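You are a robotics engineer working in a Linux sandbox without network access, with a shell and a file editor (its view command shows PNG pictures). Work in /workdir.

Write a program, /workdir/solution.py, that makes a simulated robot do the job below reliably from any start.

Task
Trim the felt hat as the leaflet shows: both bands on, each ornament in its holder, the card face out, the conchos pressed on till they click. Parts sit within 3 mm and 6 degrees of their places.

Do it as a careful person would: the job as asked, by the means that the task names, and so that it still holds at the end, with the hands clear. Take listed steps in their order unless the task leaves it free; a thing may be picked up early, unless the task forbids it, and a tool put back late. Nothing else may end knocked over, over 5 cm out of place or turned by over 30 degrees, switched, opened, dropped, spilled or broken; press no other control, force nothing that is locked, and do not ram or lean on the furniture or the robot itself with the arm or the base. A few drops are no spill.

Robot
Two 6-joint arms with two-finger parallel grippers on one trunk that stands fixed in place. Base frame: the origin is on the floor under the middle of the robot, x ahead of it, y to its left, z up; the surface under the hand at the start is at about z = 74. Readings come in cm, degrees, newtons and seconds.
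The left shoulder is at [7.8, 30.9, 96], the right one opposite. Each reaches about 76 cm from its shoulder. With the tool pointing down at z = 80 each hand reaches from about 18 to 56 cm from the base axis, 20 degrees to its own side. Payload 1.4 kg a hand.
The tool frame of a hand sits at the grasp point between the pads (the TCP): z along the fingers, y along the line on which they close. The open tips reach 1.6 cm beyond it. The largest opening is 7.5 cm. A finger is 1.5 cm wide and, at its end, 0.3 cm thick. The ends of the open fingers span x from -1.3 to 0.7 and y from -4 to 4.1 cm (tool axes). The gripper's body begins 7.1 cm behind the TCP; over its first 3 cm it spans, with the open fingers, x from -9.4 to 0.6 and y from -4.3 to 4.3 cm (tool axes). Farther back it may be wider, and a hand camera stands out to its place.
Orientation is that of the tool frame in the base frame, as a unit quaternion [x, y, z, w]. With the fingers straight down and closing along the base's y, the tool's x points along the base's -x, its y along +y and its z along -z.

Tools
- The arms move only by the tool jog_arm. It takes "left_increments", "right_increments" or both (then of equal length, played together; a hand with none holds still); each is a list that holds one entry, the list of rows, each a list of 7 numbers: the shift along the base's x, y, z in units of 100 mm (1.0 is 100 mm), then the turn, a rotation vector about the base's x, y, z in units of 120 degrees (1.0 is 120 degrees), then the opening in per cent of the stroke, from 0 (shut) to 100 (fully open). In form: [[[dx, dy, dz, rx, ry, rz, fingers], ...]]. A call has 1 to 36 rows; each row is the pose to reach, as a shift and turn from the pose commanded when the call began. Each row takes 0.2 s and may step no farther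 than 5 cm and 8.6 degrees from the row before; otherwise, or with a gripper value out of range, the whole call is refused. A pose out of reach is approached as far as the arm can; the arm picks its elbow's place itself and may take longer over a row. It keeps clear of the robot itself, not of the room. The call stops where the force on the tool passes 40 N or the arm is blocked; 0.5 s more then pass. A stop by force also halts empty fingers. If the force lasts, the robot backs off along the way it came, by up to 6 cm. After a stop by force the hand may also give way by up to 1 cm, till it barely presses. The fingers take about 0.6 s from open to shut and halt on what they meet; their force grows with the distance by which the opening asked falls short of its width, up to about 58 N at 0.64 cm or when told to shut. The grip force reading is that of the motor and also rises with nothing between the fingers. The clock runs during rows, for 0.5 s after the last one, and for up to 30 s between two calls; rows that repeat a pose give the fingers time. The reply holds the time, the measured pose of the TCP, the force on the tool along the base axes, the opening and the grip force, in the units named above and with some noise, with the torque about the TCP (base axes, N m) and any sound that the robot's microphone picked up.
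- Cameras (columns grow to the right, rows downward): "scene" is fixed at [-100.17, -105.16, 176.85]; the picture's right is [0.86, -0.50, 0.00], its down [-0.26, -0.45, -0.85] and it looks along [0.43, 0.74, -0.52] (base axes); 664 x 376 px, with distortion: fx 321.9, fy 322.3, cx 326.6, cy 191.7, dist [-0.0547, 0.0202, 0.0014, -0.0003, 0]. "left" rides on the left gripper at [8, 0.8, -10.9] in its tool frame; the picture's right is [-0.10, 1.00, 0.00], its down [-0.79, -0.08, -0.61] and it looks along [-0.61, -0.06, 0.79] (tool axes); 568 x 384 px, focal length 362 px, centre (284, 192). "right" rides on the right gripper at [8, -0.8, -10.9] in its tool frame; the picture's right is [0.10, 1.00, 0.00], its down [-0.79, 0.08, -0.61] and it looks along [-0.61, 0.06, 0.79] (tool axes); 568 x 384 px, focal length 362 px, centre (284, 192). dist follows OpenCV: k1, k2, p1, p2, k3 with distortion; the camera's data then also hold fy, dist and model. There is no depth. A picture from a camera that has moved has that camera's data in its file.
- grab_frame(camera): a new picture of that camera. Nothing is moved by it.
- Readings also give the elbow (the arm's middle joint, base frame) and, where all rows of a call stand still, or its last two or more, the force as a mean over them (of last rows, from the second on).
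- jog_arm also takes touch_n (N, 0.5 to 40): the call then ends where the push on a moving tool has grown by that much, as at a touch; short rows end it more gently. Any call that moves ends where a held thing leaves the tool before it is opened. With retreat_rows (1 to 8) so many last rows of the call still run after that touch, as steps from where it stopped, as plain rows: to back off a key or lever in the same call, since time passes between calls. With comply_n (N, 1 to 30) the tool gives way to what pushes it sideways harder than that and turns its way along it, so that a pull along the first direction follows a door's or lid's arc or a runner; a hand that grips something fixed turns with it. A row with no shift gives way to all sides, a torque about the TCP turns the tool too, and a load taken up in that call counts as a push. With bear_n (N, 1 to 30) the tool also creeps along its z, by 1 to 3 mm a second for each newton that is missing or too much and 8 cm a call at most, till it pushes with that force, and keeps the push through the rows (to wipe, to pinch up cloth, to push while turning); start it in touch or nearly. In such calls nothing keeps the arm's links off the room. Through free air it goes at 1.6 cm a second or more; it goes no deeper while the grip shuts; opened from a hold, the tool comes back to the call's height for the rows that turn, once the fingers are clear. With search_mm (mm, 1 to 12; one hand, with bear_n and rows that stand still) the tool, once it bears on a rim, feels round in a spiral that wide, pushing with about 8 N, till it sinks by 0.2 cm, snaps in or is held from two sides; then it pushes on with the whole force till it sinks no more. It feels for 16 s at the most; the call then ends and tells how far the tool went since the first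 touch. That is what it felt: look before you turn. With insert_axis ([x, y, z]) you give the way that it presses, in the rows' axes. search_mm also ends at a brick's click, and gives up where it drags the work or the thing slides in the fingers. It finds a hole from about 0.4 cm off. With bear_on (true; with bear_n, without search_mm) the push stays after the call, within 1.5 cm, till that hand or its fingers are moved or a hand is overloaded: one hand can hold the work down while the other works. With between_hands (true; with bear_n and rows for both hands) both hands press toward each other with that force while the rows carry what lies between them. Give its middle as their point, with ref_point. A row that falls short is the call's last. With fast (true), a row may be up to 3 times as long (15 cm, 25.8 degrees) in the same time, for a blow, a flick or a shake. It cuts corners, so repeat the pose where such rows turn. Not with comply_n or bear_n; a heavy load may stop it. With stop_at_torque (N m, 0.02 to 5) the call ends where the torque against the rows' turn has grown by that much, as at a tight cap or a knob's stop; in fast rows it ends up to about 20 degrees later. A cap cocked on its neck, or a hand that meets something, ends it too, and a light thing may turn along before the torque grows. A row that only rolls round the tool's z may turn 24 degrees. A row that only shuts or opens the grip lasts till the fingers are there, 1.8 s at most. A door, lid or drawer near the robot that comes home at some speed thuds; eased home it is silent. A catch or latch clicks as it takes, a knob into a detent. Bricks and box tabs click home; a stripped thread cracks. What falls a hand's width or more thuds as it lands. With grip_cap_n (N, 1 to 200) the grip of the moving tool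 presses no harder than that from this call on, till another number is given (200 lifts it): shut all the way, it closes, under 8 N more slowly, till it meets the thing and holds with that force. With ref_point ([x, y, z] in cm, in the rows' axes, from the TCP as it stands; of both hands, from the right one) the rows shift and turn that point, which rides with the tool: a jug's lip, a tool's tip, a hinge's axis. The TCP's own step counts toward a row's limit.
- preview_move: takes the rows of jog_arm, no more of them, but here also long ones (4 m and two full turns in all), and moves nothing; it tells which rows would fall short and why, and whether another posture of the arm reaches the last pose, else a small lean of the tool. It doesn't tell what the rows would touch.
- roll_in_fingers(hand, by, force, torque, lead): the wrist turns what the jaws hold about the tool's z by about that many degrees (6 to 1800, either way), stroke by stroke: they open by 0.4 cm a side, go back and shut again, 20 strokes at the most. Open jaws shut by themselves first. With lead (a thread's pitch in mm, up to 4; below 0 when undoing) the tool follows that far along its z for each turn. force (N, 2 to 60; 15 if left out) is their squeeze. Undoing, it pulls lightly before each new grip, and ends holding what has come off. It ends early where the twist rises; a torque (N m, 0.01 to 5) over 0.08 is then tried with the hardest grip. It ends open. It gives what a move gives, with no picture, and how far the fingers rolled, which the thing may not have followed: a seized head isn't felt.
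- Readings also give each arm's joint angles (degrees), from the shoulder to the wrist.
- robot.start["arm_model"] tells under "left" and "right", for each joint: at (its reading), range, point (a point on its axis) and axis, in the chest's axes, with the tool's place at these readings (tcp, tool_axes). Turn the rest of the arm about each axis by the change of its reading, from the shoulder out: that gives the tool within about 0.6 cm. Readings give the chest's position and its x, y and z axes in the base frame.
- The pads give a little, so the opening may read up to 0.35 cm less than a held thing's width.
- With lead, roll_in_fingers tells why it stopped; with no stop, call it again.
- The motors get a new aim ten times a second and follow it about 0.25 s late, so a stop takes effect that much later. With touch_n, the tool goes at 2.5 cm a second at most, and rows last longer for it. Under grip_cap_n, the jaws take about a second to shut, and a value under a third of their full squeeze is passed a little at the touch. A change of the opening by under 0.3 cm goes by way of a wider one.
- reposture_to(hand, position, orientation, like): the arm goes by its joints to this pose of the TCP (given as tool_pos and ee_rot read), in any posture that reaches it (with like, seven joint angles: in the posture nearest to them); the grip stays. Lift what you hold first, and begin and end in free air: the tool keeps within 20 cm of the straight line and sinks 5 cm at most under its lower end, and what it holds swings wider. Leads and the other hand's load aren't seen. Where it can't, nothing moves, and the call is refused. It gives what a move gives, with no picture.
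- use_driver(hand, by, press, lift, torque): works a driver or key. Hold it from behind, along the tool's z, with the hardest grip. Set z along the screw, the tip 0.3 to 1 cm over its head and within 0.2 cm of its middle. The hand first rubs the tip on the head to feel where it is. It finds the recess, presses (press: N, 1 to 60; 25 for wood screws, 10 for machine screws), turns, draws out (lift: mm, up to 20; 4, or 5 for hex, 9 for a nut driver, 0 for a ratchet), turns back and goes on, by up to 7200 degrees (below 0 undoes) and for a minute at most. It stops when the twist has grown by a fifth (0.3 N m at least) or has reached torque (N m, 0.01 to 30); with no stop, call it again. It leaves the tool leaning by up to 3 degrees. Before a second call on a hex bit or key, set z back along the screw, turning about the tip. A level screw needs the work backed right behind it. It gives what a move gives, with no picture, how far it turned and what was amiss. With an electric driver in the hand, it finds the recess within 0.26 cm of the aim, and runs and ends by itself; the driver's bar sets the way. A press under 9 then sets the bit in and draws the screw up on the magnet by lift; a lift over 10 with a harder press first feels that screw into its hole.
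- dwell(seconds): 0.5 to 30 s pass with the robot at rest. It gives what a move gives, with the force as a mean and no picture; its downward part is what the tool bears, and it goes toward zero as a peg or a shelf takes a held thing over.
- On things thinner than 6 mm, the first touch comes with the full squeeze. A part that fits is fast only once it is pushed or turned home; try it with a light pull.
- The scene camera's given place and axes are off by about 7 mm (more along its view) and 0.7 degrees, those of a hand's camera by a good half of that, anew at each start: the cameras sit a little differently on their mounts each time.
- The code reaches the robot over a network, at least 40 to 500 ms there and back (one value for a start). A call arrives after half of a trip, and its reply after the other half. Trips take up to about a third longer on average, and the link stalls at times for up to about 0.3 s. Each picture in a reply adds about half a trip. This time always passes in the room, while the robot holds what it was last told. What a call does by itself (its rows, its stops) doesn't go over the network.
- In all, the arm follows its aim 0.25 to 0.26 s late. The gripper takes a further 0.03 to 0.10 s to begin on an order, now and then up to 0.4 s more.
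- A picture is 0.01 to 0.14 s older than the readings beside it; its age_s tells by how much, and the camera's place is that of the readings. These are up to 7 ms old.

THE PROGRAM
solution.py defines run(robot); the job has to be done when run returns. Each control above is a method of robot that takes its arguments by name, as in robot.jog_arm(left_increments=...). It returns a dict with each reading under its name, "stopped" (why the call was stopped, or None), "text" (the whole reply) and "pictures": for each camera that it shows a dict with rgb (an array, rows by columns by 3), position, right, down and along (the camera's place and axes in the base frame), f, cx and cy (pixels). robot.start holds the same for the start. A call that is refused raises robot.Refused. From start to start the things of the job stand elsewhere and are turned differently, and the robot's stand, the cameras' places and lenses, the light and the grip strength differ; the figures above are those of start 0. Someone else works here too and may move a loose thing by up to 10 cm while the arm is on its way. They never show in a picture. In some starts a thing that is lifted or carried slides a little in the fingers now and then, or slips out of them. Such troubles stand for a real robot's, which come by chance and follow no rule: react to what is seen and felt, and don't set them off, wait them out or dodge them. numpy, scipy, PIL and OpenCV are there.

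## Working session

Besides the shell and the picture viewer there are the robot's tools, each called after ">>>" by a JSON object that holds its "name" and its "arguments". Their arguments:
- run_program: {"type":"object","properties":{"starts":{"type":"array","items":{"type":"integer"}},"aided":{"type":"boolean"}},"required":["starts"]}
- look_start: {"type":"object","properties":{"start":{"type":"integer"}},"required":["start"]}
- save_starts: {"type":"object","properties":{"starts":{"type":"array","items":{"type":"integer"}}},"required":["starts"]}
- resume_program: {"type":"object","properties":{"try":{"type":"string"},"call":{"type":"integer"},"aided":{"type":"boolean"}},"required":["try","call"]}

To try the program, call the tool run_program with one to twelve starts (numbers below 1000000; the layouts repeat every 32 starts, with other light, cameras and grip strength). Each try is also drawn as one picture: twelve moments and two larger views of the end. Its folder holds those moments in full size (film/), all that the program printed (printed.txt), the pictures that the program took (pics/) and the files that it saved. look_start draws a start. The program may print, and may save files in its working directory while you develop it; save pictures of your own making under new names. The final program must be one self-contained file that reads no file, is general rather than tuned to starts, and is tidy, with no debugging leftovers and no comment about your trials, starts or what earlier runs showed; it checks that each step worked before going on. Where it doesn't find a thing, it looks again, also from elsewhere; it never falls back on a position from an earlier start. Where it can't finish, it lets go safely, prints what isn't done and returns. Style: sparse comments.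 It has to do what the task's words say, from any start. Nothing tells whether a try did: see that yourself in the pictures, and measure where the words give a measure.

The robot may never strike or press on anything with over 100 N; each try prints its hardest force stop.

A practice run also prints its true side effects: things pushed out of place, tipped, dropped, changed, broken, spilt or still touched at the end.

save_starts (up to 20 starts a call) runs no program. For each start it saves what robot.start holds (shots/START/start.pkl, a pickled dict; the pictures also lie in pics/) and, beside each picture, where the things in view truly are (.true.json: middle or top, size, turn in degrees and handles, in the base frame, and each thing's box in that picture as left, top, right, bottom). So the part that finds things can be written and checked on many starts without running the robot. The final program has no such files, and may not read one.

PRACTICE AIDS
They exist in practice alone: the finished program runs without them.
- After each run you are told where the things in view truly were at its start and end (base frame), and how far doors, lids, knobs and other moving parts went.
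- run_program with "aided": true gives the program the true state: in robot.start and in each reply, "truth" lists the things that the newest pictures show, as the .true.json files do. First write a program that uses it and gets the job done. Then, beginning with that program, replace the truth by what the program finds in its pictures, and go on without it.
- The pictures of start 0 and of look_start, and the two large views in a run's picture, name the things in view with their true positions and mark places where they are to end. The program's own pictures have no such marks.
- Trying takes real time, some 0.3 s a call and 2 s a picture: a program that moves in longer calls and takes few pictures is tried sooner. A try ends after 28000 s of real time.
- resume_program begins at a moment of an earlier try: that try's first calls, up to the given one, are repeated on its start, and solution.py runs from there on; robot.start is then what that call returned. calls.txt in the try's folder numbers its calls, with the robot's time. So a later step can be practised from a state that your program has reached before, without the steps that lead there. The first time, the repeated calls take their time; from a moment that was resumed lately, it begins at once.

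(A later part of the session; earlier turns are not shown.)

```bash
cd /workdir; cat dev/tr.sh; cat dev/jumps.py | head -40; ls runs | tail -14; cat dev/src/25_shapes.py | head -110
```

```text
#!/bin/bash
# tr.sh RUN_startS a b [width] [exclude-regex]
awk -v a=$2 -v b=$3 '{n=substr($1,2)+0; if(n>=a&&n<=b)print}' /workdir/runs/$1/trace.txt | grep -vE "${5:-^NOTHING}" | sed 's/  */ /g; s/\[ /[/g' | cut -c1-${4:-190}
import pickle,glob,sys,numpy as np
np.set_printoptions(precision=1,suppress=True)
for f in sorted(sum((glob.glob('/workdir/runs/%s_*/log.pkl'%r) for r in sys.argv[1:]),[])):
    try: L=pickle.load(open(f,'rb'))['log']
    except Exception as e: print(f,e); continue
    last={}
    for e in L:
        for t in e['r'].get('truth') or []:
            n=t['name']
            if n in ('western felt hat','feather board','hat pick board'):
                c=np.r_[t['centre'][:2],t['yaw']]
                if n in last and np.linalg.norm((c-last[n][0])[:2])>.7:
                    r=e['r']; z=[(h[0],np.array(r[h+'_tool_pos'])) for h in ('left','right') if h+'_tool_pos' in r and h+'_increments' in e['kw']]
                    if not (n=='western felt hat' and z and z[0][1][2]<82.5 and int(f.split('start')[1].split('/')[0])%32 in (0,11,20,21)): print(f.split('/')[3],last[n][1],e['n'],n[:12],last[n][0],c-last[n][0],*[x for y in z for x in y])
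                last[n]=(c,e['n'])
039_start244
039_start245
040_start256
040_start257
040_start258
040_start260
040_start267
040_start270
040_start276
040_start278
040_start280
040_start282
040_start283
040_start285

# ---------------------------------------------------------------- solids, as signed distances

def box(P, low, high):
    d = np.maximum(np.subtract(low, P), P - high)
    return np.linalg.norm(np.maximum(d, 0), axis=-1) + np.minimum(d.max(-1), 0)


def off_oval(P, a, b):
    x, y = P[..., 0] + 1e-6, P[..., 1]
    r = np.hypot(x / a, y / b)
    return (r - 1) * r / np.hypot(x / a ** 2, y / b ** 2)


def slab(side, P, low, high):
    up = np.maximum(low - P[..., 2], P[..., 2] - high)
    return np.hypot(np.maximum(side, 0), np.maximum(up, 0)) + np.minimum(np.maximum(side, up), 0)


def hat_solid(P):
    taper = np.interp(P[..., 2], (0.5, 9, 10, 10.7, 11.2), (0, 0.9, 1.05, 1.4, 2))
    return np.minimum(slab(off_oval(P, 16.1, 14.7), P, 0, curl(P[..., 1])), slab(off_oval(P, 9.7, 8.35) + taper, P, 0, 11.2))


def board_solid(top):
    return lambda P: np.minimum(box(P, (-12.5, -15, 0), (12.5, 15, 0.85)), box(P, (-11.7, 10.55, 0), (11.7, 13, top)))


def pick_board_solid(P):
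    Q = np.abs(P - (0, -4.5, 0))
    blocks = np.minimum(box(Q, (7.6, -1, 0), (11.7, 0.55, 1.7)), box(Q, (-1, 6.2, 0), (0.55, 10.3, 1.7)))
    return np.minimum(board_solid(3.0)(P), blocks)


def leather_solid(P):
    tubes = np.min([np.hypot(P[..., 0] - x, P[..., 1] - y) for x, y, _ in TUBES.values()], 0) - 0.55
    wall = np.abs(off_oval(P, 10.01, 8.65) + 0.105 * np.clip(P[..., 2], 0, 3)) - 0.19
    return np.minimum(slab(np.minimum(wall, tubes), P, 0, 2.8), box(P, (-1.67, -9.78, 0.2), (2.87, -8.6, 2.3)))


def bead_solid(P):
    return np.hypot(off_oval(P, 9.97, 8.61), P[..., 2]) - 0.4


def ornament_solid(neck, width, depth, length):
    return lambda P: np.minimum(box(P, (-width, -depth, neck), (width, depth, length)),
                                slab(np.hypot(P[..., 0], P[..., 1]) - 0.08, P, 0, neck))


def concho_solid(P):
    return slab(np.hypot(P[..., 0], P[..., 1]) - 1.2, P, 0, 0.8)


def leaflet_solid(P):
    lean = (np.abs(P[..., 1]) - 9.7) * 0.94 + P[..., 2] * 0.34
    return np.maximum(np.maximum(lean, np.abs(P[..., 0]) - 21), P[..., 2] - 26.5)


def robot_solid(P):
    """The platform and the shoulders, with the margin that the robot keeps from them."""
    shoulders = slab(np.hypot(P[..., 0] - 6, np.abs(P[..., 1]) - 30) - 6, P, 0, 103)
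    return np.minimum(box(P, (-30, -38, 79.5), (14, 38, 85)), shoulders) - 2.6


class Kind:
    """A thing's edges, its solid, balls that stand for it while it is carried, and the edge points that prove it."""

    def __init__(self, edges, solid, points=((0, 0, 0),), radius=0.2, enough=40):
        self.edges, self.solid, self.enough = edges, solid, enough
        self.balls = np.c_[points, np.full(len(points), radius)]
        self.middle = (edges[:, :3].min(0) + edges[:, :3].max(0)) / 2
        self.extent = np.linalg.norm(edges[:, :3] - self.middle, axis=1).max() + 1.5


def ornament(edges, neck, width, depth, length):
    points = [(x, 0, z) for z in np.arange(0.2, length, 0.9) for x in ((0,) if z < neck else (0.2 - width, 0, width - 0.2))]
    kind = Kind(np.vstack(edges), ornament_solid(neck, width, depth, length), points, enough=14)
    kind.neck, kind.depth, kind.length = neck, depth, length
    return kind


FEATHERS = {'red': 13.2, 'teal': 14.3, 'pheasant': 15.6}
PICKS = {'star': rosette(5, 1.17, 0.62), 'heart': heart(), 'daisy': rosette(8, 1.08, 0.85)}
BOARDS = ('feather board', 'pick board')
CONCHOS = ('concho 1', 'concho 2', 'concho 3')
KINDS = {
    'hat': Kind(hat_edges(), hat_solid),
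    'leather band': Kind(leather_edges(), leather_solid,
                         np.r_[oval(10, 8.65, 0.2, 24)[0], [(1.03 * x, 1.03 * y, 0.4) for x, y, _ in TUBES.values()]]),
    'bead band': Kind(bead_edges(), bead_solid, oval(9.97, 8.61, 0, 24)[0], 0.4),
    'feather board': Kind(board_edges(3.82), board_solid(3.8)),
    'pick board': Kind(board_edges(3.02), pick_board_solid),
    'leaflet': Kind(leaflet_edges(), leaflet_solid, enough=25),
    'card': ornament([card_edges()], 0, 1.9, 0.05, 6),
    'flower': ornament([ball((0, 0, 10), 1.08, 'flower', 10), stem(8.8)], 9, 1.05, 1.05, 11),
    **{name: ornament([feather_edges(name, length)], 4.2, 1.2, 0.1, length) for name, length in FEATHERS.items()},
    **{name: ornament([plate(outline, 0.28, name, 2), stem(5.5)], 5.7, 1.05, 0.3, outline[:, 1].max())
       for name, outline in PICKS.items()},
    **{name: Kind(concho_edges(), concho_solid, oval(0.8, 0.8, 0.4, 6)[0], 0.4, 10)
       for name in CONCHOS}}
RACKS = {'red': ('feather board', -8.7), 'pheasant': ('feather board', -2.9), 'flower': ('feather board', 2.9),
         'teal': ('feather board', 8.7), 'card': ('pick board', -8.7), 'heart': ('pick board', -2.9),
         'daisy': ('pick board', 2.9), 'star': ('pick board', 8.7)}
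SEATS = {'leather band': ('hat', shift(z=0.47)), 'bead band': ('hat', shift(z=3.72)),
         'card': ('leather band', POCKET @ shift(z=0.25)),
         **{name: ('leather band', flat(x, y, 0.25, yaw)) for name, (x, y, yaw) in TUBES.items()}}
```

```bash
cd /workdir; dev/tr.sh 040_start280 800 1130 200
```

```text
[803 829s] relay concho 3 0.00 left [26. -8. 74.]
[806 845s] refit concho 3 (0.00 0) [0. 0. 0. 0. 0. 0.]
[816 866s] take concho 3 leather 49/61 hat 16/16 concho 31/40
[819 869s] take concho 3 leather 27/36 hat 13/13 concho 27/40
[827 877s] grip concho 3 2.24 [-0.07 0.01 0.06 0.53 -0.03 -0.35]
[829 879s] refit concho 3 (25.00 21) [0.05 0.02 0.01 0.46 0.29 -0. ]
[832 890s] look concho 3 pick bo 17/21 hat 33/37
[832 890s] refit concho 3 (28.75 24) [0.01 -0. -0.04 -0.03 0.09 0. ]
[834 891s] look concho 3 pick bo 18/23 hat 29/34
[834 891s] refit concho 3 (31.25 27) [0.01 -0. -0.03 0.19 0.1 -0. ]
[836 893s] look concho 3 pick bo 20/20 hat 28/30
[836 893s] refit concho 3 (33.75 28) [0.01 -0. -0.03 0.16 0.04 -0. ]
[841 898s] press 0.15 [0.04 0.01 0.17] (6.40 -0.70 0.50) snap ([12.88 4.48 1.1 ] 0)
[845 902s] check concho 3 pick bo 18/20 hat 34/34 concho 29/40 ([12.88 4.48 1.1 ] 0)
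[845 902s] DONE concho 3
[848 909s] sight star pick bo 50/52 star 19/24 [36.01 10.97 0.05 -1.74 -2.3 -2.24] | [40.24 7.76 4.2 ] 5.00 4 74.70
[848 909s] plan star 4.19 180.00 20.00 7.02 0 0 0.00 | [40.24 7.76 4.2 ] 5.00 4 74.70
[851 915s] take star pick bo 16/22 star 20/29 | [40.24 7.76 4.2 ] 5.00 4 74.70
[855 919s] take star pick bo 21/23 star 24/30 | [40.24 7.76 4.2 ] 5.00 4 74.70
[864 930s] grip star 0.51 [-1.64 0.99 -2.29 -4.07 -1.12 1.52] | [40.25 7.46 4.2 ] 4.00 3 74.70
[865 931s] draw star 0.40 [-0.04 -0.41 0.35 -1.19 0.06 -0.03] 24.90 ((40.80 -50.30 75.50) -87.00 0 (74.00 77.00)) | [40.45 7.37 4.6 ] 4.00 1 75.20
[866 933s] draw star 1.40 [0.63 -0.33 2.28 -1.87 -3.15 -0.07] 34.43 ((40.90 -50.30 75.50) -87.00 0 (74.00 77.00)) | [40.42 8.27 6.4 ] 4.00 3 77.00
[867 935s] draw star 2.40 [0.08 -0.13 2.38 -2.29 -3.3 0.03] 41.80 ((40.90 -50.30 75.50) -87.00 0 (74.00 77.00)) | [40.23 7.86 6.4 ] 4.00 3 77.00
[868 936s] draw star 3.40 [0.59 -0.28 4.7 -2.81 -4.64 -0.1 ] 38.14 ((40.90 -50.30 75.50) -87.00 0 (74.00 77.00)) | [40.42 8.27 8.8 ] 4.00 5 79.40
[869 937s] draw star 4.40 [0.04 -0.24 4.12 -2.43 -3.4 -0.04] 38.29 ((40.90 -50.30 75.50) -87.00 0 (74.00 77.00)) | [40.23 7.86 8.3 ] 4.00 4 78.90
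[870 937s] drawn star True 19 20 22 | [40.23 7.86 8.3 ] 4.00 4 78.90
[872 941s] tip star [288.66 121.95] 0.56 | [38.59 3.5 9.1 ] 4.00 4 79.70
[874 948s] look star leather 24/41 pick bo 76/81 hat 26/30 | [5.4 -9.07 7.6 ] 7.00 3 78.20
[874 948s] tip star [288.74 120.45] 0.43 | [5.4 -9.07 7.6 ] 7.00 3 78.20
[876 951s] look star leather 22/40 pick bo 68/71 hat 21/26 | [4.9 -9.08 6. ] 7.00 3 76.50
[876 951s] tip star [289.16 121.97] 0.39 | [4.9 -9.08 6. ] 7.00 3 76.50
[879 954s] look star leather 23/43 pick bo 41/54 hat 20/23 | [4.37 -8.1 5.1 ] 7.00 3 75.60
[886 960s] peck star (0 0) 0 [0.03 -0.34 -0.73] | [5.18 -8.37 3.9 ] 7.00 2 74.40
[889 963s] look star leather 19/38 pick bo 47/59 hat 20/23 | [5.07 -7.98 4.7 ] 7.00 2 75.20
[895 969s] peck star (0 0) 0.44 [0.08 -0.15 -0.28] | [5.47 -8.16 3.9 ] 7.00 3 74.40
[900 972s] look star leather 0/41 pick bo 40/50 hat 20/23 | [5.07 -7.98 4.6 ] 7.00 3 75.10
[905 978s] peck star (0.15 0) 0.61 [-0.35 -0.16 -0.2 ] | [5.37 -8.07 3.9 ] 7.00 3 74.40
[908 979s] look star leather 18/40 pick bo 43/55 hat 20/23 | [5.27 -7.97 4.4 ] 7.00 3 74.90
[914 985s] peck star (-0.10 0) 0.73 [-0.25 -0.17 -0.12] | [5.57 -8.16 3.9 ] 8.00 3 74.40
[917 988s] look star leather 18/39 pick bo 70/76 hat 25/31 | [5.92 -9.55 6.3 ] 7.00 3 76.80
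[917 988s] tip star [289.16 121.97] 0.60 | [5.92 -9.55 6.3 ] 7.00 3 76.80
[919 990s] look star leather 19/39 pick bo 60/61 hat 21/25 | [5.8 -9.05 5.1 ] 7.00 3 75.60
[919 990s] tip star [289.18 121.47] 0.40 | [5.8 -9.05 5.1 ] 7.00 3 75.60
[922 993s] look star leather 24/44 pick bo 41/52 hat 18/21 | [5.07 -8.08 4.4 ] 7.00 3 74.90
[928 999s] peck star (0 0) 0.80 [-0.31 -0.11 -0.04] | [5.54 -8.15 3.9 ] 7.00 3 74.40
[932 1002s] look star leather 0/34 pick bo 42/52 hat 19/21 | [5.33 -7.96 4.4 ] 6.00 3 74.90
[938 1008s] peck star (0 0.13) 0.80 [-0.05 -0.15 -0.04] | [5.54 -8.15 3.9 ] 7.00 3 74.40
[941 1010s] look star leather 0/36 pick bo 43/53 hat 20/22 | [5.14 -8.16 4.3 ] 7.00 3 74.80
[947 1016s] peck star (0 -0.13) 0.80 [-0.04 -0.18 -0.05] | [5.5 -8.25 3.9 ] 6.00 3 74.40
[952 1020s] look star leather 19/34 pick bo 43/53 hat 20/22 | [4.9 -8.15 4.5 ] 5.00 3 75.00
[957 1025s] peck star (0.28 0) 0.80 [-0.38 -0.35 -0.07] | [5.2 -8.35 3.9 ] 6.00 3 74.40
[960 1028s] look star leather 20/37 pick bo 72/74 hat 26/31 | [5.7 -9.85 6.4 ] 6.00 3 76.90
[960 1028s] tip star [289.16 121.97] 0.55 | [5.7 -9.85 6.4 ] 6.00 3 76.90
[962 1031s] look star leather 17/35 pick bo 61/63 hat 21/25 | [5.5 -8.95 5.2 ] 7.00 3 75.80
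[962 1031s] tip star [289.18 121.47] 0.38 | [5.5 -8.95 5.2 ] 7.00 3 75.80
[965 1034s] look star leather 19/32 pick bo 44/53 hat 18/20 | [5.4 -7.95 4.4 ] 7.00 3 74.90
[971 1040s] peck star (-0.25 0) 0.80 [-0.14 -0.22 -0.02] | [5.46 -8.25 3.9 ] 6.00 4 74.40
[972 1041s] FAILED star the star does not go into its holder | [5.47 -8.15 4.4 ] 6.00 4 74.90
[975 1047s] look star leather 18/35 pick bo 73/74 hat 22/27 | [4.74 -9.63 7. ] 6.00 3 77.50
[975 1047s] tip star [289.16 121.97] 0.47 | [4.74 -9.63 7. ] 6.00 3 77.50
[977 1049s] look star leather 18/39 pick bo 64/68 hat 21/25 | [4.75 -9.13 5.9 ] 6.00 3 76.40
[977 1049s] tip star [289.66 122. ] 0.27 | [4.75 -9.13 5.9 ] 6.00 3 76.40
[980 1052s] look star leather 0/38 pick bo 49/60 hat 18/20 | [4.36 -8.23 5.2 ] 6.00 3 75.70
[986 1058s] peck star (0 0) 0 [0.2 -0.46 -0.73] | [5.16 -8.54 3.9 ] 6.00 3 74.40
[991 1062s] look star leather 18/37 pick bo 45/53 hat 18/20 | [4.97 -8.14 4.7 ] 6.00 3 75.20
[995 1067s] peck star (0 0) 0.44 [0.01 -0.35 -0.37] | [5.26 -8.44 3.9 ] 7.00 4 74.40
[998 1068s] look star leather 15/30 pick bo 45/53 hat 18/20 | [4.97 -8.14 4.6 ] 6.00 3 75.10
[1004 1075s] peck star (0.15 0) 0.66 [-0.17 -0.39 -0.17] | [5.36 -8.44 3.9 ] 7.00 3 74.40
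[1009 1078s] look star leather 16/29 pick bo 50/58 hat 19/21 | [5.37 -8.14 4.3 ] 7.00 3 74.90
[1015 1084s] peck star (-0.10 0) 0.76 [-0.07 -0.35 -0.05] | [5.56 -8.35 3.9 ] 7.00 4 74.40
[1018 1087s] look star leather 18/32 pick bo 73/74 hat 23/28 | [5.75 -9.35 6.4 ] 6.00 3 77.00
[1018 1087s] tip star [288.66 121.95] 0.29 | [5.75 -9.35 6.4 ] 6.00 3 77.00
[1020 1089s] look star leather 18/38 pick bo 61/63 hat 21/25 | [5.55 -9.05 5.1 ] 7.00 3 75.60
[1020 1089s] tip star [290.21 121.02] 0.40 | [5.55 -9.05 5.1 ] 7.00 3 75.60
[1025 1094s] look star leather 18/32 pick bo 49/59 hat 17/20 | [5.27 -8.14 4.3 ] 7.00 2 74.80
[1031 1100s] peck star (0 0) 0.79 [-0.09 -0.31 -0.04] | [5.56 -8.25 3.9 ] 7.00 4 74.40
[1036 1104s] look star leather 15/31 pick bo 49/59 hat 18/20 | [5.37 -8.04 4.5 ] 7.00 3 75.00
[1042 1110s] peck star (0 0.13) 0.80 [-0.02 -0.25 -0.06] | [5.66 -8.25 3.9 ] 8.00 4 74.40
[1046 1113s] look star leather 16/29 pick bo 46/53 hat 17/19 | [5.37 -8.04 4.4 ] 6.00 4 74.90
[1053 1120s] peck star (0 -0.13) 0.80 [-0.15 -0.31 0.03] | [5.53 -8.35 3.9 ] 6.00 3 74.40
[1058 1124s] look star leather 16/32 pick bo 46/54 hat 20/22 | [5.04 -8.13 4.4 ] 6.00 3 74.90
[1062 1128s] peck star (0.28 0) 0.78 [-0.33 -0.34 -0.08] | [5.33 -8.34 3.9 ] 7.00 3 74.40
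[1065 1131s] look star leather 18/33 pick bo 72/72 hat 23/27 | [5.31 -8.94 6.3 ] 7.00 3 76.80
[1065 1131s] tip star [290.82 99.53] 0.56 | [5.31 -8.94 6.3 ] 7.00 3 76.80
[1067 1134s] look star leather 14/27 pick bo 74/88 hat 25/28 | [6.31 -8.78 5.4 ] 6.00 5 75.90
[1067 1134s] tip star [290.32 99.5 ] 0.63 | [6.31 -8.78 5.4 ] 6.00 5 75.90
[1072 1138s] look star leather 14/29 pick bo 63/82 hat 23/24 | [6.12 -8.57 4.5 ] 7.00 5 74.90
[1076 1143s] peck star (-0.25 0) 0.80 [0.28 0.06 -0.21] | [7.15 -7.7 3.9 ] 6.00 5 74.40
[1077 1144s] FAILED star the star does not go into its holder | [7.07 -7.2 4.5 ] 6.00 5 75.00
[1080 1148s] look star leather 14/29 pick bo 90/98 hat 22/26 | [6. -9.06 7.7 ] 6.00 5 78.10
[1080 1148s] tip star [290.79 119.55] 0.62 | [6. -9.06 7.7 ] 6.00 5 78.10
[1082 1151s] look star leather 19/33 pick bo 64/67 hat 21/25 | [4.7 -9.12 5.9 ] 7.00 2 76.40
[1082 1151s] tip star [290.26 100.5 ] 0.63 | [4.7 -9.12 5.9 ] 7.00 2 76.40
[1087 1156s] look star leather 0/25 pick bo 68/84 hat 21/23 | [5.04 -8.03 5.4 ] 7.00 5 75.80
[1093 1163s] peck star (0 0) 0 [0.05 -0.46 -0.85] | [5.48 -8.55 3.9 ] 6.00 4 74.40
[1094 1163s] look star leather 0/32 pick bo 49/75 hat 21/24 | [5.49 -8.45 3.9 ] 6.00 4 74.40
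[1094 1163s] in star [-0.05 -0.52 -0.97] | [5.49 -8.45 3.9 ] 6.00 4 74.40
[1098 1167s] look star leather 13/25 pick bo 62/84 hat 20/23 | [4.91 -8.12 5.4 ] 5.00 5 75.80
[1105 1174s] peck star (0 0) 0 [-0.13 -0.08 -0.36] | [5.21 -8.13 4.6 ] 6.00 4 75.10
[1110 1177s] look star leather 12/26 pick bo 44/79 hat 20/22 | [5.01 -8.02 5.2 ] 5.00 4 75.70
[1114 1182s] peck star (0.15 0) 0.22 [-0.53 -0.07 -0.05] | [5.08 -8.12 4.6 ] 4.00 4 75.10
[1117 1184s] look star leather 18/31 pick bo 50/81 hat 22/23 | [5.08 -8.12 5.1 ] 5.00 4 75.60
[1124 1191s] peck star (-0.10 0) 0.25 [0.03 -0.48 -0.87] | [5.55 -8.46 3.9 ] 5.00 5 74.40
[1125 1191s] look star leather 0/33 pick bo 42/76 hat 21/24 | [5.55 -8.46 3.9 ] 5.00 5 74.40
[1125 1191s] in star [0.05 -0.59 -0.93] | [5.55 -8.46 3.9 ] 5.00 5 74.40
[1128 1195s] look star leather 0/28 pick bo 84/96 hat 22/28 | [5.6 -9.26 7.3 ] 4.00 5 77.80
[1128 1195s] tip star [289.84 98.98] 0.51 | [5.6 -9.26 7.3 ] 4.00 5 77.80
[1130 1197s] look star leather 12/25 pick bo 78/91 hat 24/28 | [5.3 -9.24 5.9 ] 5.00 5 76.40
[1130 1197s] tip star [289.95 96.98] 0.38 | [5.3 -9.24 5.9 ] 5.00 5 76.40
```

```bash
cd /workdir; dev/tr.sh 040_start278 1000 1090 220; cat dev/tips.py; cat dev/joints.py
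```

```text
[1005 1003s] grip star 0.48 [-0.05 0.19 0.05 0.01 0.3 -0.08] | [40.27 5.55 4.4 ] -1.00 4 74.90
[1006 1005s] draw star 0.40 [-0.12 -0.19 0.28 -0.28 0.37 0.01] 36.15 ((43.10 -45.40 75.50) -88.00 0 (74.00 77.00)) | [40.36 5.35 4.6 ] -1.00 0 75.10
[1007 1007s] draw star 1.40 [0.21 0.07 1.15 -0.48 -0.63 0.02] 37.66 ((43.10 -45.40 75.50) -88.00 0 (74.00 77.00)) | [40.36 5.45 5.5 ] -1.00 1 76.00
[1008 1008s] draw star 2.40 [-0.05 -0.25 2.39 -0.91 -1.57 -0.08] 41.61 ((43.10 -45.40 75.50) -88.00 0 (74.00 77.00)) | [40.35 5.25 6.7 ] -1.00 2 77.20
[1009 1010s] draw star 3.40 [-0. 0.06 3.29 -1.57 -3.36 -0.2 ] 48.40 ((43.10 -45.40 75.50) -88.00 0 (74.00 77.00)) | [40.24 5.05 7.6 ] -1.00 4 78.10
[1010 1011s] draw star 4.40 [0.06 -0.2 4.59 -1.94 -3.98 -0.05] 47.85 ((43.10 -45.40 75.50) -88.00 0 (74.00 77.00)) | [40.35 5.15 8.8 ] -1.00 4 79.40
[1011 1011s] drawn star True 20 20 22 | [40.35 5.15 8.8 ] -1.00 4 79.40
[1013 1015s] tip star [290.92 53.56] 0.50 | [38.22 0.75 9.6 ] -1.00 4 80.10
[1015 1021s] look star leather 12/26 pick bo 122/126 hat 19/22 | [6.15 -9.18 9.4 ] 7.00 1 80.00
[1015 1021s] tip star [290.92 53.56] 0.60 | [6.15 -9.18 9.4 ] 7.00 1 80.00
[1017 1023s] look star leather 0/28 pick bo 110/122 hat 20/25 | [5.76 -8.96 8.1 ] 7.00 0 78.60
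[1017 1023s] tip star [289.42 53.48] 0.86 | [5.76 -8.96 8.1 ] 7.00 0 78.60
[1020 1027s] look star leather 19/27 pick bo 92/113 hat 19/24 | [5.22 -7.93 7.3 ] 7.00 0 77.90
[1025 1032s] peck star (0 0) 0 [0.08 -0.09 -1.19] | [6.02 -7.88 5.6 ] 7.00 1 76.10
[1026 1032s] look star leather 13/25 pick bo 79/105 hat 23/25 | [6.02 -7.88 5.6 ] 7.00 1 76.10
[1026 1032s] in star [-0.02 -0.02 -1.21] | [6.02 -7.88 5.6 ] 7.00 1 76.10
[1028 1035s] release star [-0.01 -0.09 0.27 -1.82 -0.17 -0.25] | [6.02 -7.88 4.5 ] 7.00 1 75.10
[1034 1045s] regain feather board [0.85 0.46 0. 0. -0. 4.7 ] 17 20 | ((44.00 19.90 75.90) -83.00 0 (74.00 77.80))
[1034 1045s] sight star feather 17/20 leather 142/188 pick bo 36/36 star 22/26 hat 84/90 [-0.02 0.01 0.01 0.37 1.44 0.5 ] | [6.12 -7.88 4.2 ] 8.00 2 74.80
[1034 1045s] DONE star | [6.12 -7.88 4.2 ] 8.00 2 74.80
[1036 1050s] sight heart pick bo 54/56 heart 27/39 hat 31/33 [21.85 6.59 0.02 -2.58 -2.76 -14.3 ] | [28.67 5.86 4. ] -1.00 4 74.70
[1036 1050s] plan heart 2.38 180.00 5.00 6.62 0 0 0.00 | [28.67 5.86 4. ] -1.00 4 74.70
[1039 1057s] take heart pick bo 24/24 heart 26/38 | [28.67 5.86 4. ] -1.00 4 74.70
[1041 1060s] take heart pick bo 22/22 heart 19/37 | [28.67 5.86 4. ] -1.00 4 74.70
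[1041 1060s] FAILED heart a place is out of reach | [28.67 5.86 4. ] -1.00 4 74.70
[1045 1070s] sight heart pick bo 56/56 heart 18/39 hat 33/36 [21.84 6.6 0.02 -1.53 -2.28 -14.44] | [28.67 5.86 4. ] -1.00 4 74.70
[1045 1070s] plan heart 1.68 180.00 5.00 6.62 0 0 0.00 | [28.67 5.86 4. ] -1.00 4 74.70
[1048 1077s] take heart pick bo 24/24 heart 32/37 | [28.67 5.86 4. ] -1.00 4 74.70
[1050 1079s] take heart pick bo 21/21 heart 27/36 | [28.67 5.86 4. ] -1.00 4 74.70
[1050 1079s] FAILED heart a place is out of reach | [28.67 5.86 4. ] -1.00 4 74.70
[1054 1089s] sight heart pick bo 55/56 heart 27/39 hat 31/34 [21.8 6.6 0.02 -2.27 -1.9 -13.75] | [28.67 5.86 4. ] -1.00 4 74.70
[1054 1089s] plan heart 2.89 180.00 5.00 6.62 0 0 0.00 | [28.67 5.86 4. ] -1.00 4 74.70
[1057 1096s] take heart pick bo 24/25 heart 31/39 | [28.67 5.86 4. ] -1.00 4 74.70
[1059 1098s] take heart pick bo 21/21 heart 20/36 | [28.67 5.86 4. ] -1.00 4 74.70
[1059 1098s] FAILED heart a place is out of reach | [28.67 5.86 4. ] -1.00 4 74.70
[1063 1108s] sight heart pick bo 54/56 heart 26/39 hat 33/35 [21.84 6.58 0.02 -2.42 -2.37 -13.93] | [28.67 5.86 4. ] -1.00 4 74.70
[1063 1108s] plan heart 3.42 180.00 10.00 6.62 0 0 0.00 | [28.67 5.86 4. ] -1.00 4 74.70
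[1066 1115s] take heart pick bo 27/27 heart 26/36 | [28.67 5.86 4. ] -1.00 4 74.70
[1068 1117s] take heart pick bo 24/24 heart 21/34 | [28.67 5.86 4. ] -1.00 4 74.70
[1068 1117s] FAILED heart a place is out of reach | [28.67 5.86 4. ] -1.00 4 74.70
[1072 1127s] sight heart pick bo 54/56 heart 25/39 hat 32/35 [21.82 6.59 0.02 -2.46 -2.14 -14.34] | [28.67 5.86 4. ] -1.00 4 74.70
[1072 1127s] plan heart 3.98 180.00 10.00 6.62 20 0 0.00 | [28.67 5.86 4. ] -1.00 4 74.70
[1075 1134s] take heart pick bo 26/26 heart 24/38 | [28.67 5.86 4. ] -1.00 4 74.70
[1077 1136s] take heart pick bo 25/25 heart 0/36 | [28.67 5.86 4. ] -1.00 4 74.70
[1077 1136s] FAILED heart a place is out of reach | [28.67 5.86 4. ] -1.00 4 74.70
[1081 1147s] sight daisy pick bo 56/59 daisy 32/38 hat 13/14 [25.34 -0. 0.01 -2.31 -2.58 -20.21] | [34.47 5.65 4.1 ] -1.00 3 74.70
[1081 1147s] plan daisy 5.60 180.00 20.00 6.93 20 0 0.00 | [34.47 5.65 4.1 ] -1.00 3 74.70
[1084 1154s] take daisy pick bo 25/25 daisy 20/37 | [34.47 5.65 4.1 ] -1.00 3 74.70
[1086 1156s] take daisy pick bo 26/26 daisy 19/39 | [34.47 5.65 4.1 ] -1.00 3 74.70
[1086 1156s] FAILED daisy a place is out of reach | [34.47 5.65 4.1 ] -1.00 3 74.70
[1090 1166s] sight daisy pick bo 57/59 daisy 30/35 hat 11/12 [25.33 0.01 0.01 -1.96 -2.46 -19.82] | [34.47 5.65 4.1 ] -1.00 3 74.70
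[1090 1166s] plan daisy 5.63 180.00 20.00 6.93 20 0 0.00 | [34.47 5.65 4.1 ] -1.00 3 74.70
exec(open('/workdir/dev/load.py').read())
run,h,a,b=sys.argv[1],sys.argv[2],int(sys.argv[3]),int(sys.argv[4])
L=pickle.load(open(f'/workdir/runs/{run}/log.pkl','rb'))['log']
for e in L:
    r=e['r']
    if a<=e['n']<=b and h+'_tool_pos' in r:
        T=forward(h,readq(r,h)); t=[t for t in r.get('truth',[]) if t['name']==TRUE[sys.argv[5] if len(sys.argv)>5 else 'hat']]
        print(e['n'],e['name'][:4],carry(T,TIPS),round(heading(T)),r[h+'_wrist_force'],t and (t[0]['centre'],t[0]['yaw'],t[0]['tilt']))
exec(open('/workdir/dev/load.py').read())
run,h,a,b=sys.argv[1],sys.argv[2],int(sys.argv[3]),int(sys.argv[4])
L=pickle.load(open(f'/workdir/runs/{run}/log.pkl','rb'))['log']
for e in L:
    if a<=e['n']<=b and e['name']!='grab_frame' and h+'_tool_pos' in e['r']:
        r=e['r']; rows=e['kw'].get(h+'_increments',[[]])[0]
        print(e['n'],e['name'][:4],len(rows),np.array(rows[-1][:6])*(10,10,10,120,120,120) if rows else '',np.array(r[h+'_tool_pos']),readq(r,h),r[h+'_wrist_force'],r.get('stopped') or '')
```

```bash
cd /workdir; export OMP_NUM_THREADS=1; python3 dev/joints.py 040_start280 right 848 870; python3 dev/joints.py 040_start278 right 1034 1045;  python3 dev/joints.py 040_start278 right 1080 1088; cat dev/load.py | head -40
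```

```text
849 jog_ 2 [0. 0. 0. 0. 0. 0.] [ 46.31 -58.8   88.15] [-38.84  36.92  80.01  38.    19.03  38.14] [5.8, -3.9, -0.3] 
850 jog_ 18 [  6.92   0.57  -2.72  11.4    0.84 -90.11] [ 53.51 -58.74  87.24] [-29.29  59.47  40.58  60.87 -18.43 -55.34] [-11.3, 5.6, -1.0] 
852 jog_ 5 [ 0.56 -0.36 -1.92 -1.05  0.34 -0.55] [ 53.87 -58.97  85.28] [-29.08  63.    38.12  60.77 -19.26 -55.74] [-1.2, 0.4, 0.1] 
853 jog_ 1 [-0.67 -0.02  1.04  0.58  0.59 -0.48] [ 53.68 -58.95  85.18] [-29.12  62.95  38.38  61.01 -19.43 -56.01] [6.4, -4.8, 1.0] 
854 jog_ 1 [ 0.07  0.14 -0.08  0.54 -0.32  0.  ] [ 52.96 -58.56  84.13] [-29.11  63.09  40.12  61.22 -19.51 -56.13] [5.5, -2.9, -0.2] 
856 jog_ 7 [-0.28 -0.25 -3.31  1.23  4.68  1.03] [ 53.51 -59.02  82.65] [-29.19  73.32  23.03  70.   -19.65 -55.79] [-7.5, 4.8, -0.3] 
857 jog_ 1 [ 0.18  0.17  0.33  0.48 -1.06 -1.19] [ 53.22 -58.8   82.16] [-29.17  73.15  24.35  69.89 -19.61 -56.4 ] [-5.1, 2.4, -0.4] 
858 jog_ 1 [ 0.38 -0.25  0.76 -0.74 -0.82  1.16] [ 53.35 -58.89  82.44] [-29.19  73.51  23.05  70.43 -19.57 -56.23] [2.7, -1.1, -0.6] 
860 jog_ 1 [-0.5  -0.45  0.35 -1.59  1.22 -1.13] [ 52.96 -58.98  81.98] [-29.13  73.21  24.7   69.85 -20.72 -56.39] [5.8, -3.7, -0.9] 
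861 jog_ 1 [-0.08  0.02 -0.08 -0.08  0.45  0.7 ] [ 53.47 -59.45  83.74] [-29.12  72.18  23.1   70.16 -21.29 -56.22] [-5.1, 2.9, 0.0] 
862 jog_ 1 [ 0.18  0.36 -0.85  1.19 -0.68 -0.31] [ 51.85 -58.56  79.86] [-29.09  74.13  27.49  69.44 -21.42 -56.32] [10.0, -5.4, -3.3] 
863 jog_ 2 [0. 0. 0. 0. 0. 0.] [ 53.53 -59.27  81.99] [-29.04  72.14  27.07  66.86 -20.97 -56.63] [7.5, -4.6, -0.1] 
864 jog_ 2 [0. 0. 0. 0. 0. 0.] [ 53.5  -59.29  81.99] [-29.07  71.97  27.4   66.68 -20.96 -56.59] [5.2, -2.7, -0.7] 
865 jog_ 3 [-0.3  -0.51 -0.86  5.3  -2.15  0.39] [ 53.31 -59.88  82.39] [-31.14  72.62  24.9   67.98 -16.01 -55.25] [-7.1, 4.9, 0.7] 
866 jog_ 6 [ 0.75  0.04  3.34 -2.29 -4.54 -0.78] [ 53.75 -59.66  84.29] [-31.08  65.87  34.43  62.27 -14.85 -55.56] [9.9, -6.1, 1.7] 
867 jog_ 5 [-0.47 -0.2   0.91 -1.89 -0.56  0.66] [ 53.21 -59.4   84.35] [-31.08  62.03  41.8   58.39 -15.02 -55.4 ] [10.5, -5.7, -0.3] 
868 jog_ 3 [ 0.33  0.45  1.64  1.05 -1.15 -0.43] [ 53.59 -59.46  86.66] [-31.01  61.35  38.14  61.4  -14.8  -55.66] [-2.0, 1.0, -1.2] 
869 jog_ 1 [-0.97 -0.   -2.29  1.36  3.63  0.53] [ 53.14 -59.45  86.06] [-31.15  61.85  38.29  61.95 -15.04 -55.39] [0.6, 0.6, 1.8] 
1035 jog_ 14 [ 15.09 -21.66  -0.68   0.99   0.28  -0.68] [ 48.67 -41.71  86.66] [-17.69  27.7   97.56  29.26  10.13  14.92] [-5.3, 2.0, -0.4] 
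1037 jog_ 2 [0. 0. 0. 0. 0. 0.] [ 48.69 -41.73  86.66] [-17.74  27.86  97.28  29.54  10.25  15.08] [-4.9, 2.1, -0.9] 
1038 jog_ 18 [  6.62   0.28  -1.21  12.41  17.08 -90.91] [ 55.59 -41.45  85.84] [-15.46  62.97  35.57  78.39  -7.07 -75.57] [-8.0, 0.4, -0.2] 
1040 jog_ 6 [ 0.52 -1.02  0.19 -2.01 -4.62 -3.33] [ 55.6  -41.9   83.93] [-15.65  59.03  47.44  68.8   -8.13 -78.49] [11.1, -2.1, 0.7] 
1042 jog_ 12 [-0.68  0.71  4.83  0.3  -2.84  0.83] [ 55.3  -41.7   88.86] [-15.57  52.03  49.56  70.22  -7.97 -78.42] [10.4, -2.6, 0.9] 
1043 jog_ 18 [ -6.51  -0.12  -2.5  -20.11 -10.49  92.2 ] [ 48.51 -41.52  86.77] [-17.32  27.35  97.73  29.68   9.63  15.04] [5.9, -1.4, 0.2] 
1044 jog_ 2 [0. 0. 0. 0. 0. 0.] [ 48.52 -41.48  86.73] [-17.24  27.46  97.63  29.78   9.59  15.1 ] [-0.1, 0.3, -0.2] 
1080 jog_ 2 [0. 0. 0. 0. 0. 0.] [ 48.61 -47.32  86.8 ] [-24.62  31.72  90.83  33.02  12.42  21.45] [0.6, -0.5, 0.5] 
1082 jog_ 2 [0. 0. 0. 0. 0. 0.] [ 48.61 -47.32  86.8 ] [-24.62  31.72  90.83  33.02  12.42  21.45] [-0.8, 0.1, 0.3] 
1083 jog_ 19 [  6.72   0.16  -2.5    4.07   4.97 -92.22] [ 55.6  -47.42  86.07] [-17.09  60.94  39.17  71.49 -21.13 -72.83] [-11.6, 2.1, -1.5] 
1085 jog_ 6 [ 0.55 -0.32  0.12 -2.35 -4.7  -4.27] [ 55.63 -47.63  84.18] [-16.81  58.99  47.43  64.89 -22.96 -78.06] [9.2, -2.7, -0.6] 
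1087 jog_ 12 [-0.85  0.12  4.8  -0.71 -2.27  0.07] [ 55.35 -47.51  89.12] [-16.77  52.01  49.72  66.01 -22.97 -78.05] [5.9, -2.1, -0.9] 
1088 jog_ 19 [-6.37 -0.07 -2.51 -7.73  3.32 96.03] [ 48.68 -47.52  86.82] [-24.75  32.14  90.06  33.57  12.29  21.63] [6.7, -3.1, -0.1] 
import sys,pickle,glob,time,os
_src=''.join(open(f).read() for f in sorted(glob.glob('/workdir/dev/src/[0-9]*.py'))); open('/workdir/tmp/all.py','w').write(_src); exec(compile(_src,'/workdir/tmp/all.py','exec'))
np.set_printoptions(precision=2,suppress=True,linewidth=200)
TRUE={'hat':'western felt hat','leather band':'leather hat band','bead band':'turquoise bead hat band','feather board':'feather board','pick board':'hat pick board','leaflet':'hat trimming leaflet',
 'pheasant':'barred pheasant feather','teal':'teal feather','red':'red feather','flower':'dried button flower','star':'star hat pick','heart':'heart hat pick','daisy':'daisy hat pick','card':'small playing card'}
def readq(r,h): return inverse(h,frame(Rotation.from_quat(r[h+'_ee_rot']).as_matrix(),r[h+'_tool_pos']))
def oldlog(f,n=None):
    st,L=pickle.load(open(f,'rb')); S=[e for e in L if e['kind']=='shot'][:n]; tr={}
    for r in [st]+[e['g'] for e in S]:
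        for t in r.get('truth',[]): tr[t['name'] if 'concho' not in t['name'] else ('concho',)+tuple(t['centre'])]=t
    return st,[Picture(e['h'],e['g']['pictures'][e['h']],readq(e['r'],e['h']),e['r'][e['h']+'_grip_width']) for e in S],tr
def truepose(n,tr):
    t=tr[TRUE[n]]; T=flat(*t['centre'][:2],{'leather band':74.8,'bead band':76}.get(n,74),t['yaw'])
    return T@shift(y=0.45) if n=='leather band' else T
def overlay(sc,p,k=2,names=None):
    I=cv2.resize(np.clip(p.rgb,0,255).astype(np.uint8),None,fx=k,fy=k,interpolation=cv2.INTER_CUBIC)
    for n in names or sc.bearer:
        eye=sc.eye(n,p.hand); E=sc.in_view(n,p,eye)
        if not len(E): continue
        u,nn,_=sight(E,eye,p); o,s=p.find_edges(E,u,nn,2,.65*(n=='hat'))
        for a,ok in zip(u,(s>.1)&(abs(o)<.9)): cv2.circle(I,tuple(np.rint((a+.5)*k-.5).astype(int)),1,(0,255,0) if ok else (255,0,255),-1)
    return I
def tile(ims,cols,out='/workdir/tmp/a.png'):
    ims=list(ims); ims+=[0*ims[0]]*(-len(ims)%cols); cv2.imwrite(out,np.vstack([np.hstack(ims[i:i+cols]) for i in range(0,len(ims),cols)])[...,::-1])
import json
from PIL import Image
def shots(run):
    """the logged looks of a run: dicts with .pic (Picture), .sc (Scene without cov)"""
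    L=pickle.load(open(f'/workdir/runs/{run}/log.pkl','rb'))
    grabs=[e['n'] for e in L['log'] if e['name']=='grab_frame']
    files=sorted(f for f in glob.glob(f'/workdir/runs/{run}/pics/*.png') if not os.path.basename(f).startswith('000_'))
    files.sort(key=lambda f:int(os.path.basename(f).split('_')[0])); files=dict(zip(grabs,files[-len(grabs):]))
    out=[]
    for s in L['shots']:
        f=files.get(s['n'],'/workdir/shots/0/pics/000_%s.png'%s['hand']); j=json.load(open(f[:-4]+'.json')); rgb=np.array(Image.open(f).convert('RGB'))
        k=lambda *a: next(j[x] for x in a if x in j)
        s['data']=dict(rgb=rgb,f=k('f','fx'),cx=j['cx'],cy=j['cy']); s['file']=os.path.basename(f)[:-4]
        s['pic']=Picture(s['hand'],s['data'],s['q'],s['opening']); sc=Scene(); sc.__dict__.update(s['scene']); sc.bearer=s['scene'].get('bearer',s['scene'].get('holder'))
        if 'cov' not in s['scene']: sc.cov=np.zeros((6*len(sc.slot),)*2)
        for h in HANDS:
```

```bash
cd /workdir; dev/tr.sh 040_start280 1416 1520 180 "^....[0-9 ]*s. (draw|look)"; echo; dev/tr.sh 040_start280 1640 1730 180 "s. (draw) "
```

```text
[1416 1484s] FAILED star the star does not go into its holder | [7.11 -7.43 4.6 ] 6.00 6 75.10
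[1421 1499s] CALL ["right hand out of reach, approached as far as the arm can: row 1 (row 1: the arm can't take that pose from this posture; short by 0.0 cm and 3.0 degre", "right 
[1426 1509s] sight heart pick bo 52/54 heart 31/39 hat 40/42 [20.93 2.61 0.04 -2.76 -2.64 -14.96] | [28.56 1.48 4. ] -3.00 5 74.70
[1426 1509s] plan heart 1.22 180.00 0.00 6.62 0 0 0.00 | [28.56 1.48 4. ] -3.00 5 74.70
[1429 1516s] take heart pick bo 22/23 heart 17/37 | [28.56 1.48 4. ] -3.00 5 74.70
[1431 1518s] take heart pick bo 20/20 heart 22/36 | [28.56 1.48 4. ] -3.00 5 74.70
[1440 1529s] grip heart 0.51 [0.11 -0.12 0.59 0.33 0.54 -0.18] | [28.56 1.48 4. ] -4.00 6 74.70
[1448 1539s] tip heart [286.71 119.8 ] 1.02 | [29.31 -2.83 9.1 ] -4.00 1 79.90
[1450 1543s] tip heart [286.7 120.3] 0.95 | [10.12 -6.54 10.1 ] 12.00 5 80.90
[1452 1545s] tip heart [286.7 120.3] 0.70 | [9.53 -6.38 9.2 ] 12.00 6 80.00
[1460 1553s] peck heart (0 0) 0 [-0.01 -0.03 -1.31] | [8.72 -5.49 6.4 ] 12.00 5 77.10
[1461 1553s] in heart [0.03 -0.09 -1.32] | [8.72 -5.49 6.4 ] 12.00 5 77.10
[1471 1564s] peck heart (0 0) 0 [-0.21 -0.22 -1.11] | [8.6 -5.68 6.6 ] 12.00 7 77.30
[1472 1564s] in heart [-0.17 -0.18 -1.09] | [8.61 -5.58 6.6 ] 12.00 7 77.30
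[1484 1576s] peck heart (0.15 0) 0 [-0.02 0.24 -1.14] | [8.54 -5.27 6.5 ] 12.00 6 77.30
[1485 1576s] in heart [-0.12 0.26 -1.14] | [8.54 -5.27 6.5 ] 12.00 6 77.20
[1487 1579s] release heart [-0.29 -0.01 0.32 -1.55 0.63 0.21] | [8.42 -5.46 5.5 ] 12.00 7 76.20
[1493 1589s] sight heart leather 142/183 pick bo 29/29 heart 0/40 hat 44/48 [0. 0. 0. 0. 0. 0.] | [9.61 -7.59 0.5 ] 84.00 91 74.60
[1496 1593s] sight heart feather 23/31 leather 117/160 heart 0/40 hat 80/85 [0. 0. 0. 0. 0. 0.] | [9.61 -7.59 0.5 ] 84.00 91 74.60
[1499 1599s] sight heart leather 50/65 pick bo 55/59 heart 0/37 hat 29/33 [0. 0. 0. 0. 0. 0.] | [9.61 -7.59 0.5 ] 84.00 91 74.60
[1501 1603s] sight heart leather 117/164 pick bo 26/26 heart 0/38 hat 41/44 [0. 0. 0. 0. 0. 0.] | [9.61 -7.59 0.5 ] 84.00 91 74.60
[1501 1603s] FAILED heart the heart is not seated | [9.61 -7.59 0.5 ] 84.00 91 74.60
[1504 1609s] sight heart pick bo 56/57 heart 0/39 hat 44/45 [20.92 2.48 0.03 -0.14 0.02 -14.93] | [9.61 -7.59 0.5 ] 84.00 91 74.60
[1506 1613s] sight heart feather 0/16 leather 39/42 pick bo 53/54 heart 0/40 hat 36/44 [20.91 2.49 0.04 -0.14 0.02 -14.91] | [9.61 -7.59 0.5 ] 84.00 91 74.60
[1508 1618s] sight heart pick bo 59/62 heart 0/40 hat 0/8 [20.91 2.49 0.04 -0.15 0.02 -14.91] | [9.61 -7.59 0.5 ] 84.00 91 74.60
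[1510 1622s] sight heart pick bo 54/58 heart 0/40 hat 41/44 [20.91 2.49 0.04 -0.15 0.02 -14.9 ] | [9.61 -7.59 0.5 ] 84.00 91 74.60
[1510 1622s] FAILED heart the heart has fallen | [9.61 -7.59 0.5 ] 84.00 91 74.60
[1513 1628s] sight daisy pick bo 54/58 daisy 33/38 hat 24/27 [24.03 -4.17 0.03 -1.18 -4.38 -21.14] | [34.34 0.97 4.1 ] -4.00 5 74.70
[1513 1628s] plan daisy 1.82 180.00 5.00 6.93 20 0 0.00 | [34.34 0.97 4.1 ] -4.00 5 74.70
[1516 1635s] take daisy pick bo 27/27 daisy 29/41 | [34.34 0.97 4.1 ] -4.00 5 74.70
[1518 1637s] take daisy pick bo 24/24 daisy 31/41 | [34.34 0.97 4.1 ] -4.00 5 74.70

[1641 1846s] peck flower (0 0) 0 [0.14 -0.01 -0.99] | [-3.66 -8.96 7.1 ] -5.00 1 76.10
[1642 1846s] look flower leather 32/55 pick bo 14/22 hat 26/30 | [-3.66 -8.96 7.1 ] -5.00 1 76.10
[1642 1846s] in flower [0.06 -0.02 -1.03] | [-3.66 -8.96 7.1 ] -5.00 1 76.10
[1644 1848s] release flower [0.06 -0.03 0.25 -0.88 0.4 -0.18] | [-3.65 -8.86 5.8 ] -5.00 0 74.80
[1650 1857s] sight flower feather 18/19 flower 17/22 leather 132/176 pick bo 58/63 hat 68/77 [-0.08 -0.03 0.09 -1.9 1.63 -0.05] | [-3.55 -8.87 5.8 ] -5.00 1 74.80
[1650 1857s] DONE flower | [-3.55 -8.87 5.8 ] -5.00 1 74.80
[1652 1863s] sight red feather 43/50 red 56/68 [-33.27 14.35 0.12 -2.4 1.04 0.91] | [-37. 11.52 6.9 ] -8.00 2 74.80
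[1652 1863s] plan red 5.19 180.00 30.00 7.70 0 0 4.00 | [-37. 11.52 6.9 ] -8.00 2 74.80
[1655 1873s] take red feather 48/48 red 18/20 leather 43/82 pick bo 0/28 hat 65/80 | [-37. 11.52 6.9 ] -8.00 2 74.80
[1657 1876s] take red feather 55/57 red 20/28 pick bo 0/62 hat 43/57 | [-37. 11.52 6.9 ] -8.00 2 74.80
[1665 1888s] grip red 0.13 [0.04 -0.1 0.13 -0.12 0.07 -0.49] | [-37.01 11.42 6.9 ] -14.00 1 74.80
[1671 1895s] drawn red True 48 54 54 | [-37.14 11.03 11.4 ] -14.00 4 79.30
[1673 1899s] tip red [277.91 33.39] 0.81 | [-35.83 6.5 12.1 ] -14.00 5 80.10
[1675 1905s] look red leather 51/74 pick bo 0/78 hat 28/36 | [-9.11 -9.29 11.7 ] -8.00 4 79.60
[1675 1905s] tip red [277.76 30.89] 0.96 | [-9.11 -9.29 11.7 ] -8.00 4 79.60
[1677 1907s] look red leather 37/60 pick bo 0/81 hat 28/35 | [-8.77 -8.92 10.8 ] -8.00 4 78.70
[1677 1907s] tip red [277.32 31.92] 1.07 | [-8.77 -8.92 10.8 ] -8.00 4 78.70
[1682 1912s] look red leather 30/51 pick bo 0/78 hat 26/32 | [-7.68 -7.91 9.8 ] -8.00 4 77.60
[1690 1921s] peck red (0 0) 0 [-0.03 0.1 -0.94] | [-7.25 -7.55 8.5 ] -8.00 4 76.40
[1691 1921s] look red leather 35/57 pick bo 0/77 hat 24/29 | [-7.29 -7.63 8.5 ] -9.00 4 76.40
[1691 1921s] in red [-0.21 0.39 -0.83] | [-7.29 -7.63 8.5 ] -9.00 4 76.40
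[1697 1927s] release red [-0.14 0.32 0.39 3.12 -2.03 -0.73] | [-7.27 -7.43 7.2 ] -10.00 4 75.10
[1703 1940s] sight red feather 51/52 red 0/77 leather 147/186 hat 60/65 [0. 0. 0. 0. 0. 0.] | [-13.27 -9.01 0.5 ] -64.00 90 74.70
[1706 1943s] sight red feather 47/48 red 0/73 leather 103/169 pick bo 14/14 hat 66/70 [0. 0. 0. 0. 0. 0.] | [-13.27 -9.01 0.5 ] -64.00 90 74.70
[1709 1947s] sight red feather 12/12 red 0/88 leather 132/173 pick bo 36/47 hat 63/74 [0. 0. 0. 0. 0. 0.] | [-13.27 -9.01 0.5 ] -64.00 90 74.70
[1711 1951s] sight red feather 47/50 red 0/68 leather 151/185 hat 57/66 [0. 0. 0. 0. 0. 0.] | [-13.27 -9.01 0.5 ] -64.00 90 74.70
[1711 1951s] FAILED red the red is not seated | [-13.27 -9.01 0.5 ] -64.00 90 74.70
[1714 1960s] sight red feather 45/50 red 0/68 [-33.21 14.9 0.15 -0.17 0.16 0.18] | [-13.27 -9.01 0.5 ] -64.00 90 74.70
[1716 1964s] sight red feather 26/30 red 0/68 [-33.21 14.9 0.15 -0.17 0.15 0.18] | [-13.27 -9.01 0.5 ] -64.00 90 74.70
[1718 1969s] sight red feather 61/66 red 0/68 hat 48/57 [-33.21 14.89 0.15 -0.17 0.16 0.18] | [-13.27 -9.01 0.5 ] -64.00 90 74.70
[1720 1973s] sight red feather 32/35 red 0/66 hat 8/8 [-33.21 14.89 0.15 -0.17 0.16 0.18] | [-13.27 -9.01 0.5 ] -64.00 90 74.70
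[1720 1973s] FAILED red the red has fallen | [-13.27 -9.01 0.5 ] -64.00 90 74.70
[1722 1976s] sight teal feather 31/34 teal 55/68 hat 31/33 [-13.92 12.08 0.11 -3.9 -0.66 4.24] | [-19.85 9.68 7.5 ] -9.00 1 74.80
[1722 1976s] plan teal 5.27 180.00 25.00 8.80 0 25 0.00 | [-19.85 9.68 7.5 ] -9.00 1 74.80
[1725 1984s] take teal teal 19/27 leather 60/74 pick bo 51/85 hat 37/42 | [-19.85 9.68 7.5 ] -9.00 1 74.80
[1729 1989s] take teal teal 27/39 leather 72/85 pick bo 47/80 hat 29/46 | [-19.85 9.68 7.5 ] -9.00 1 74.80
```

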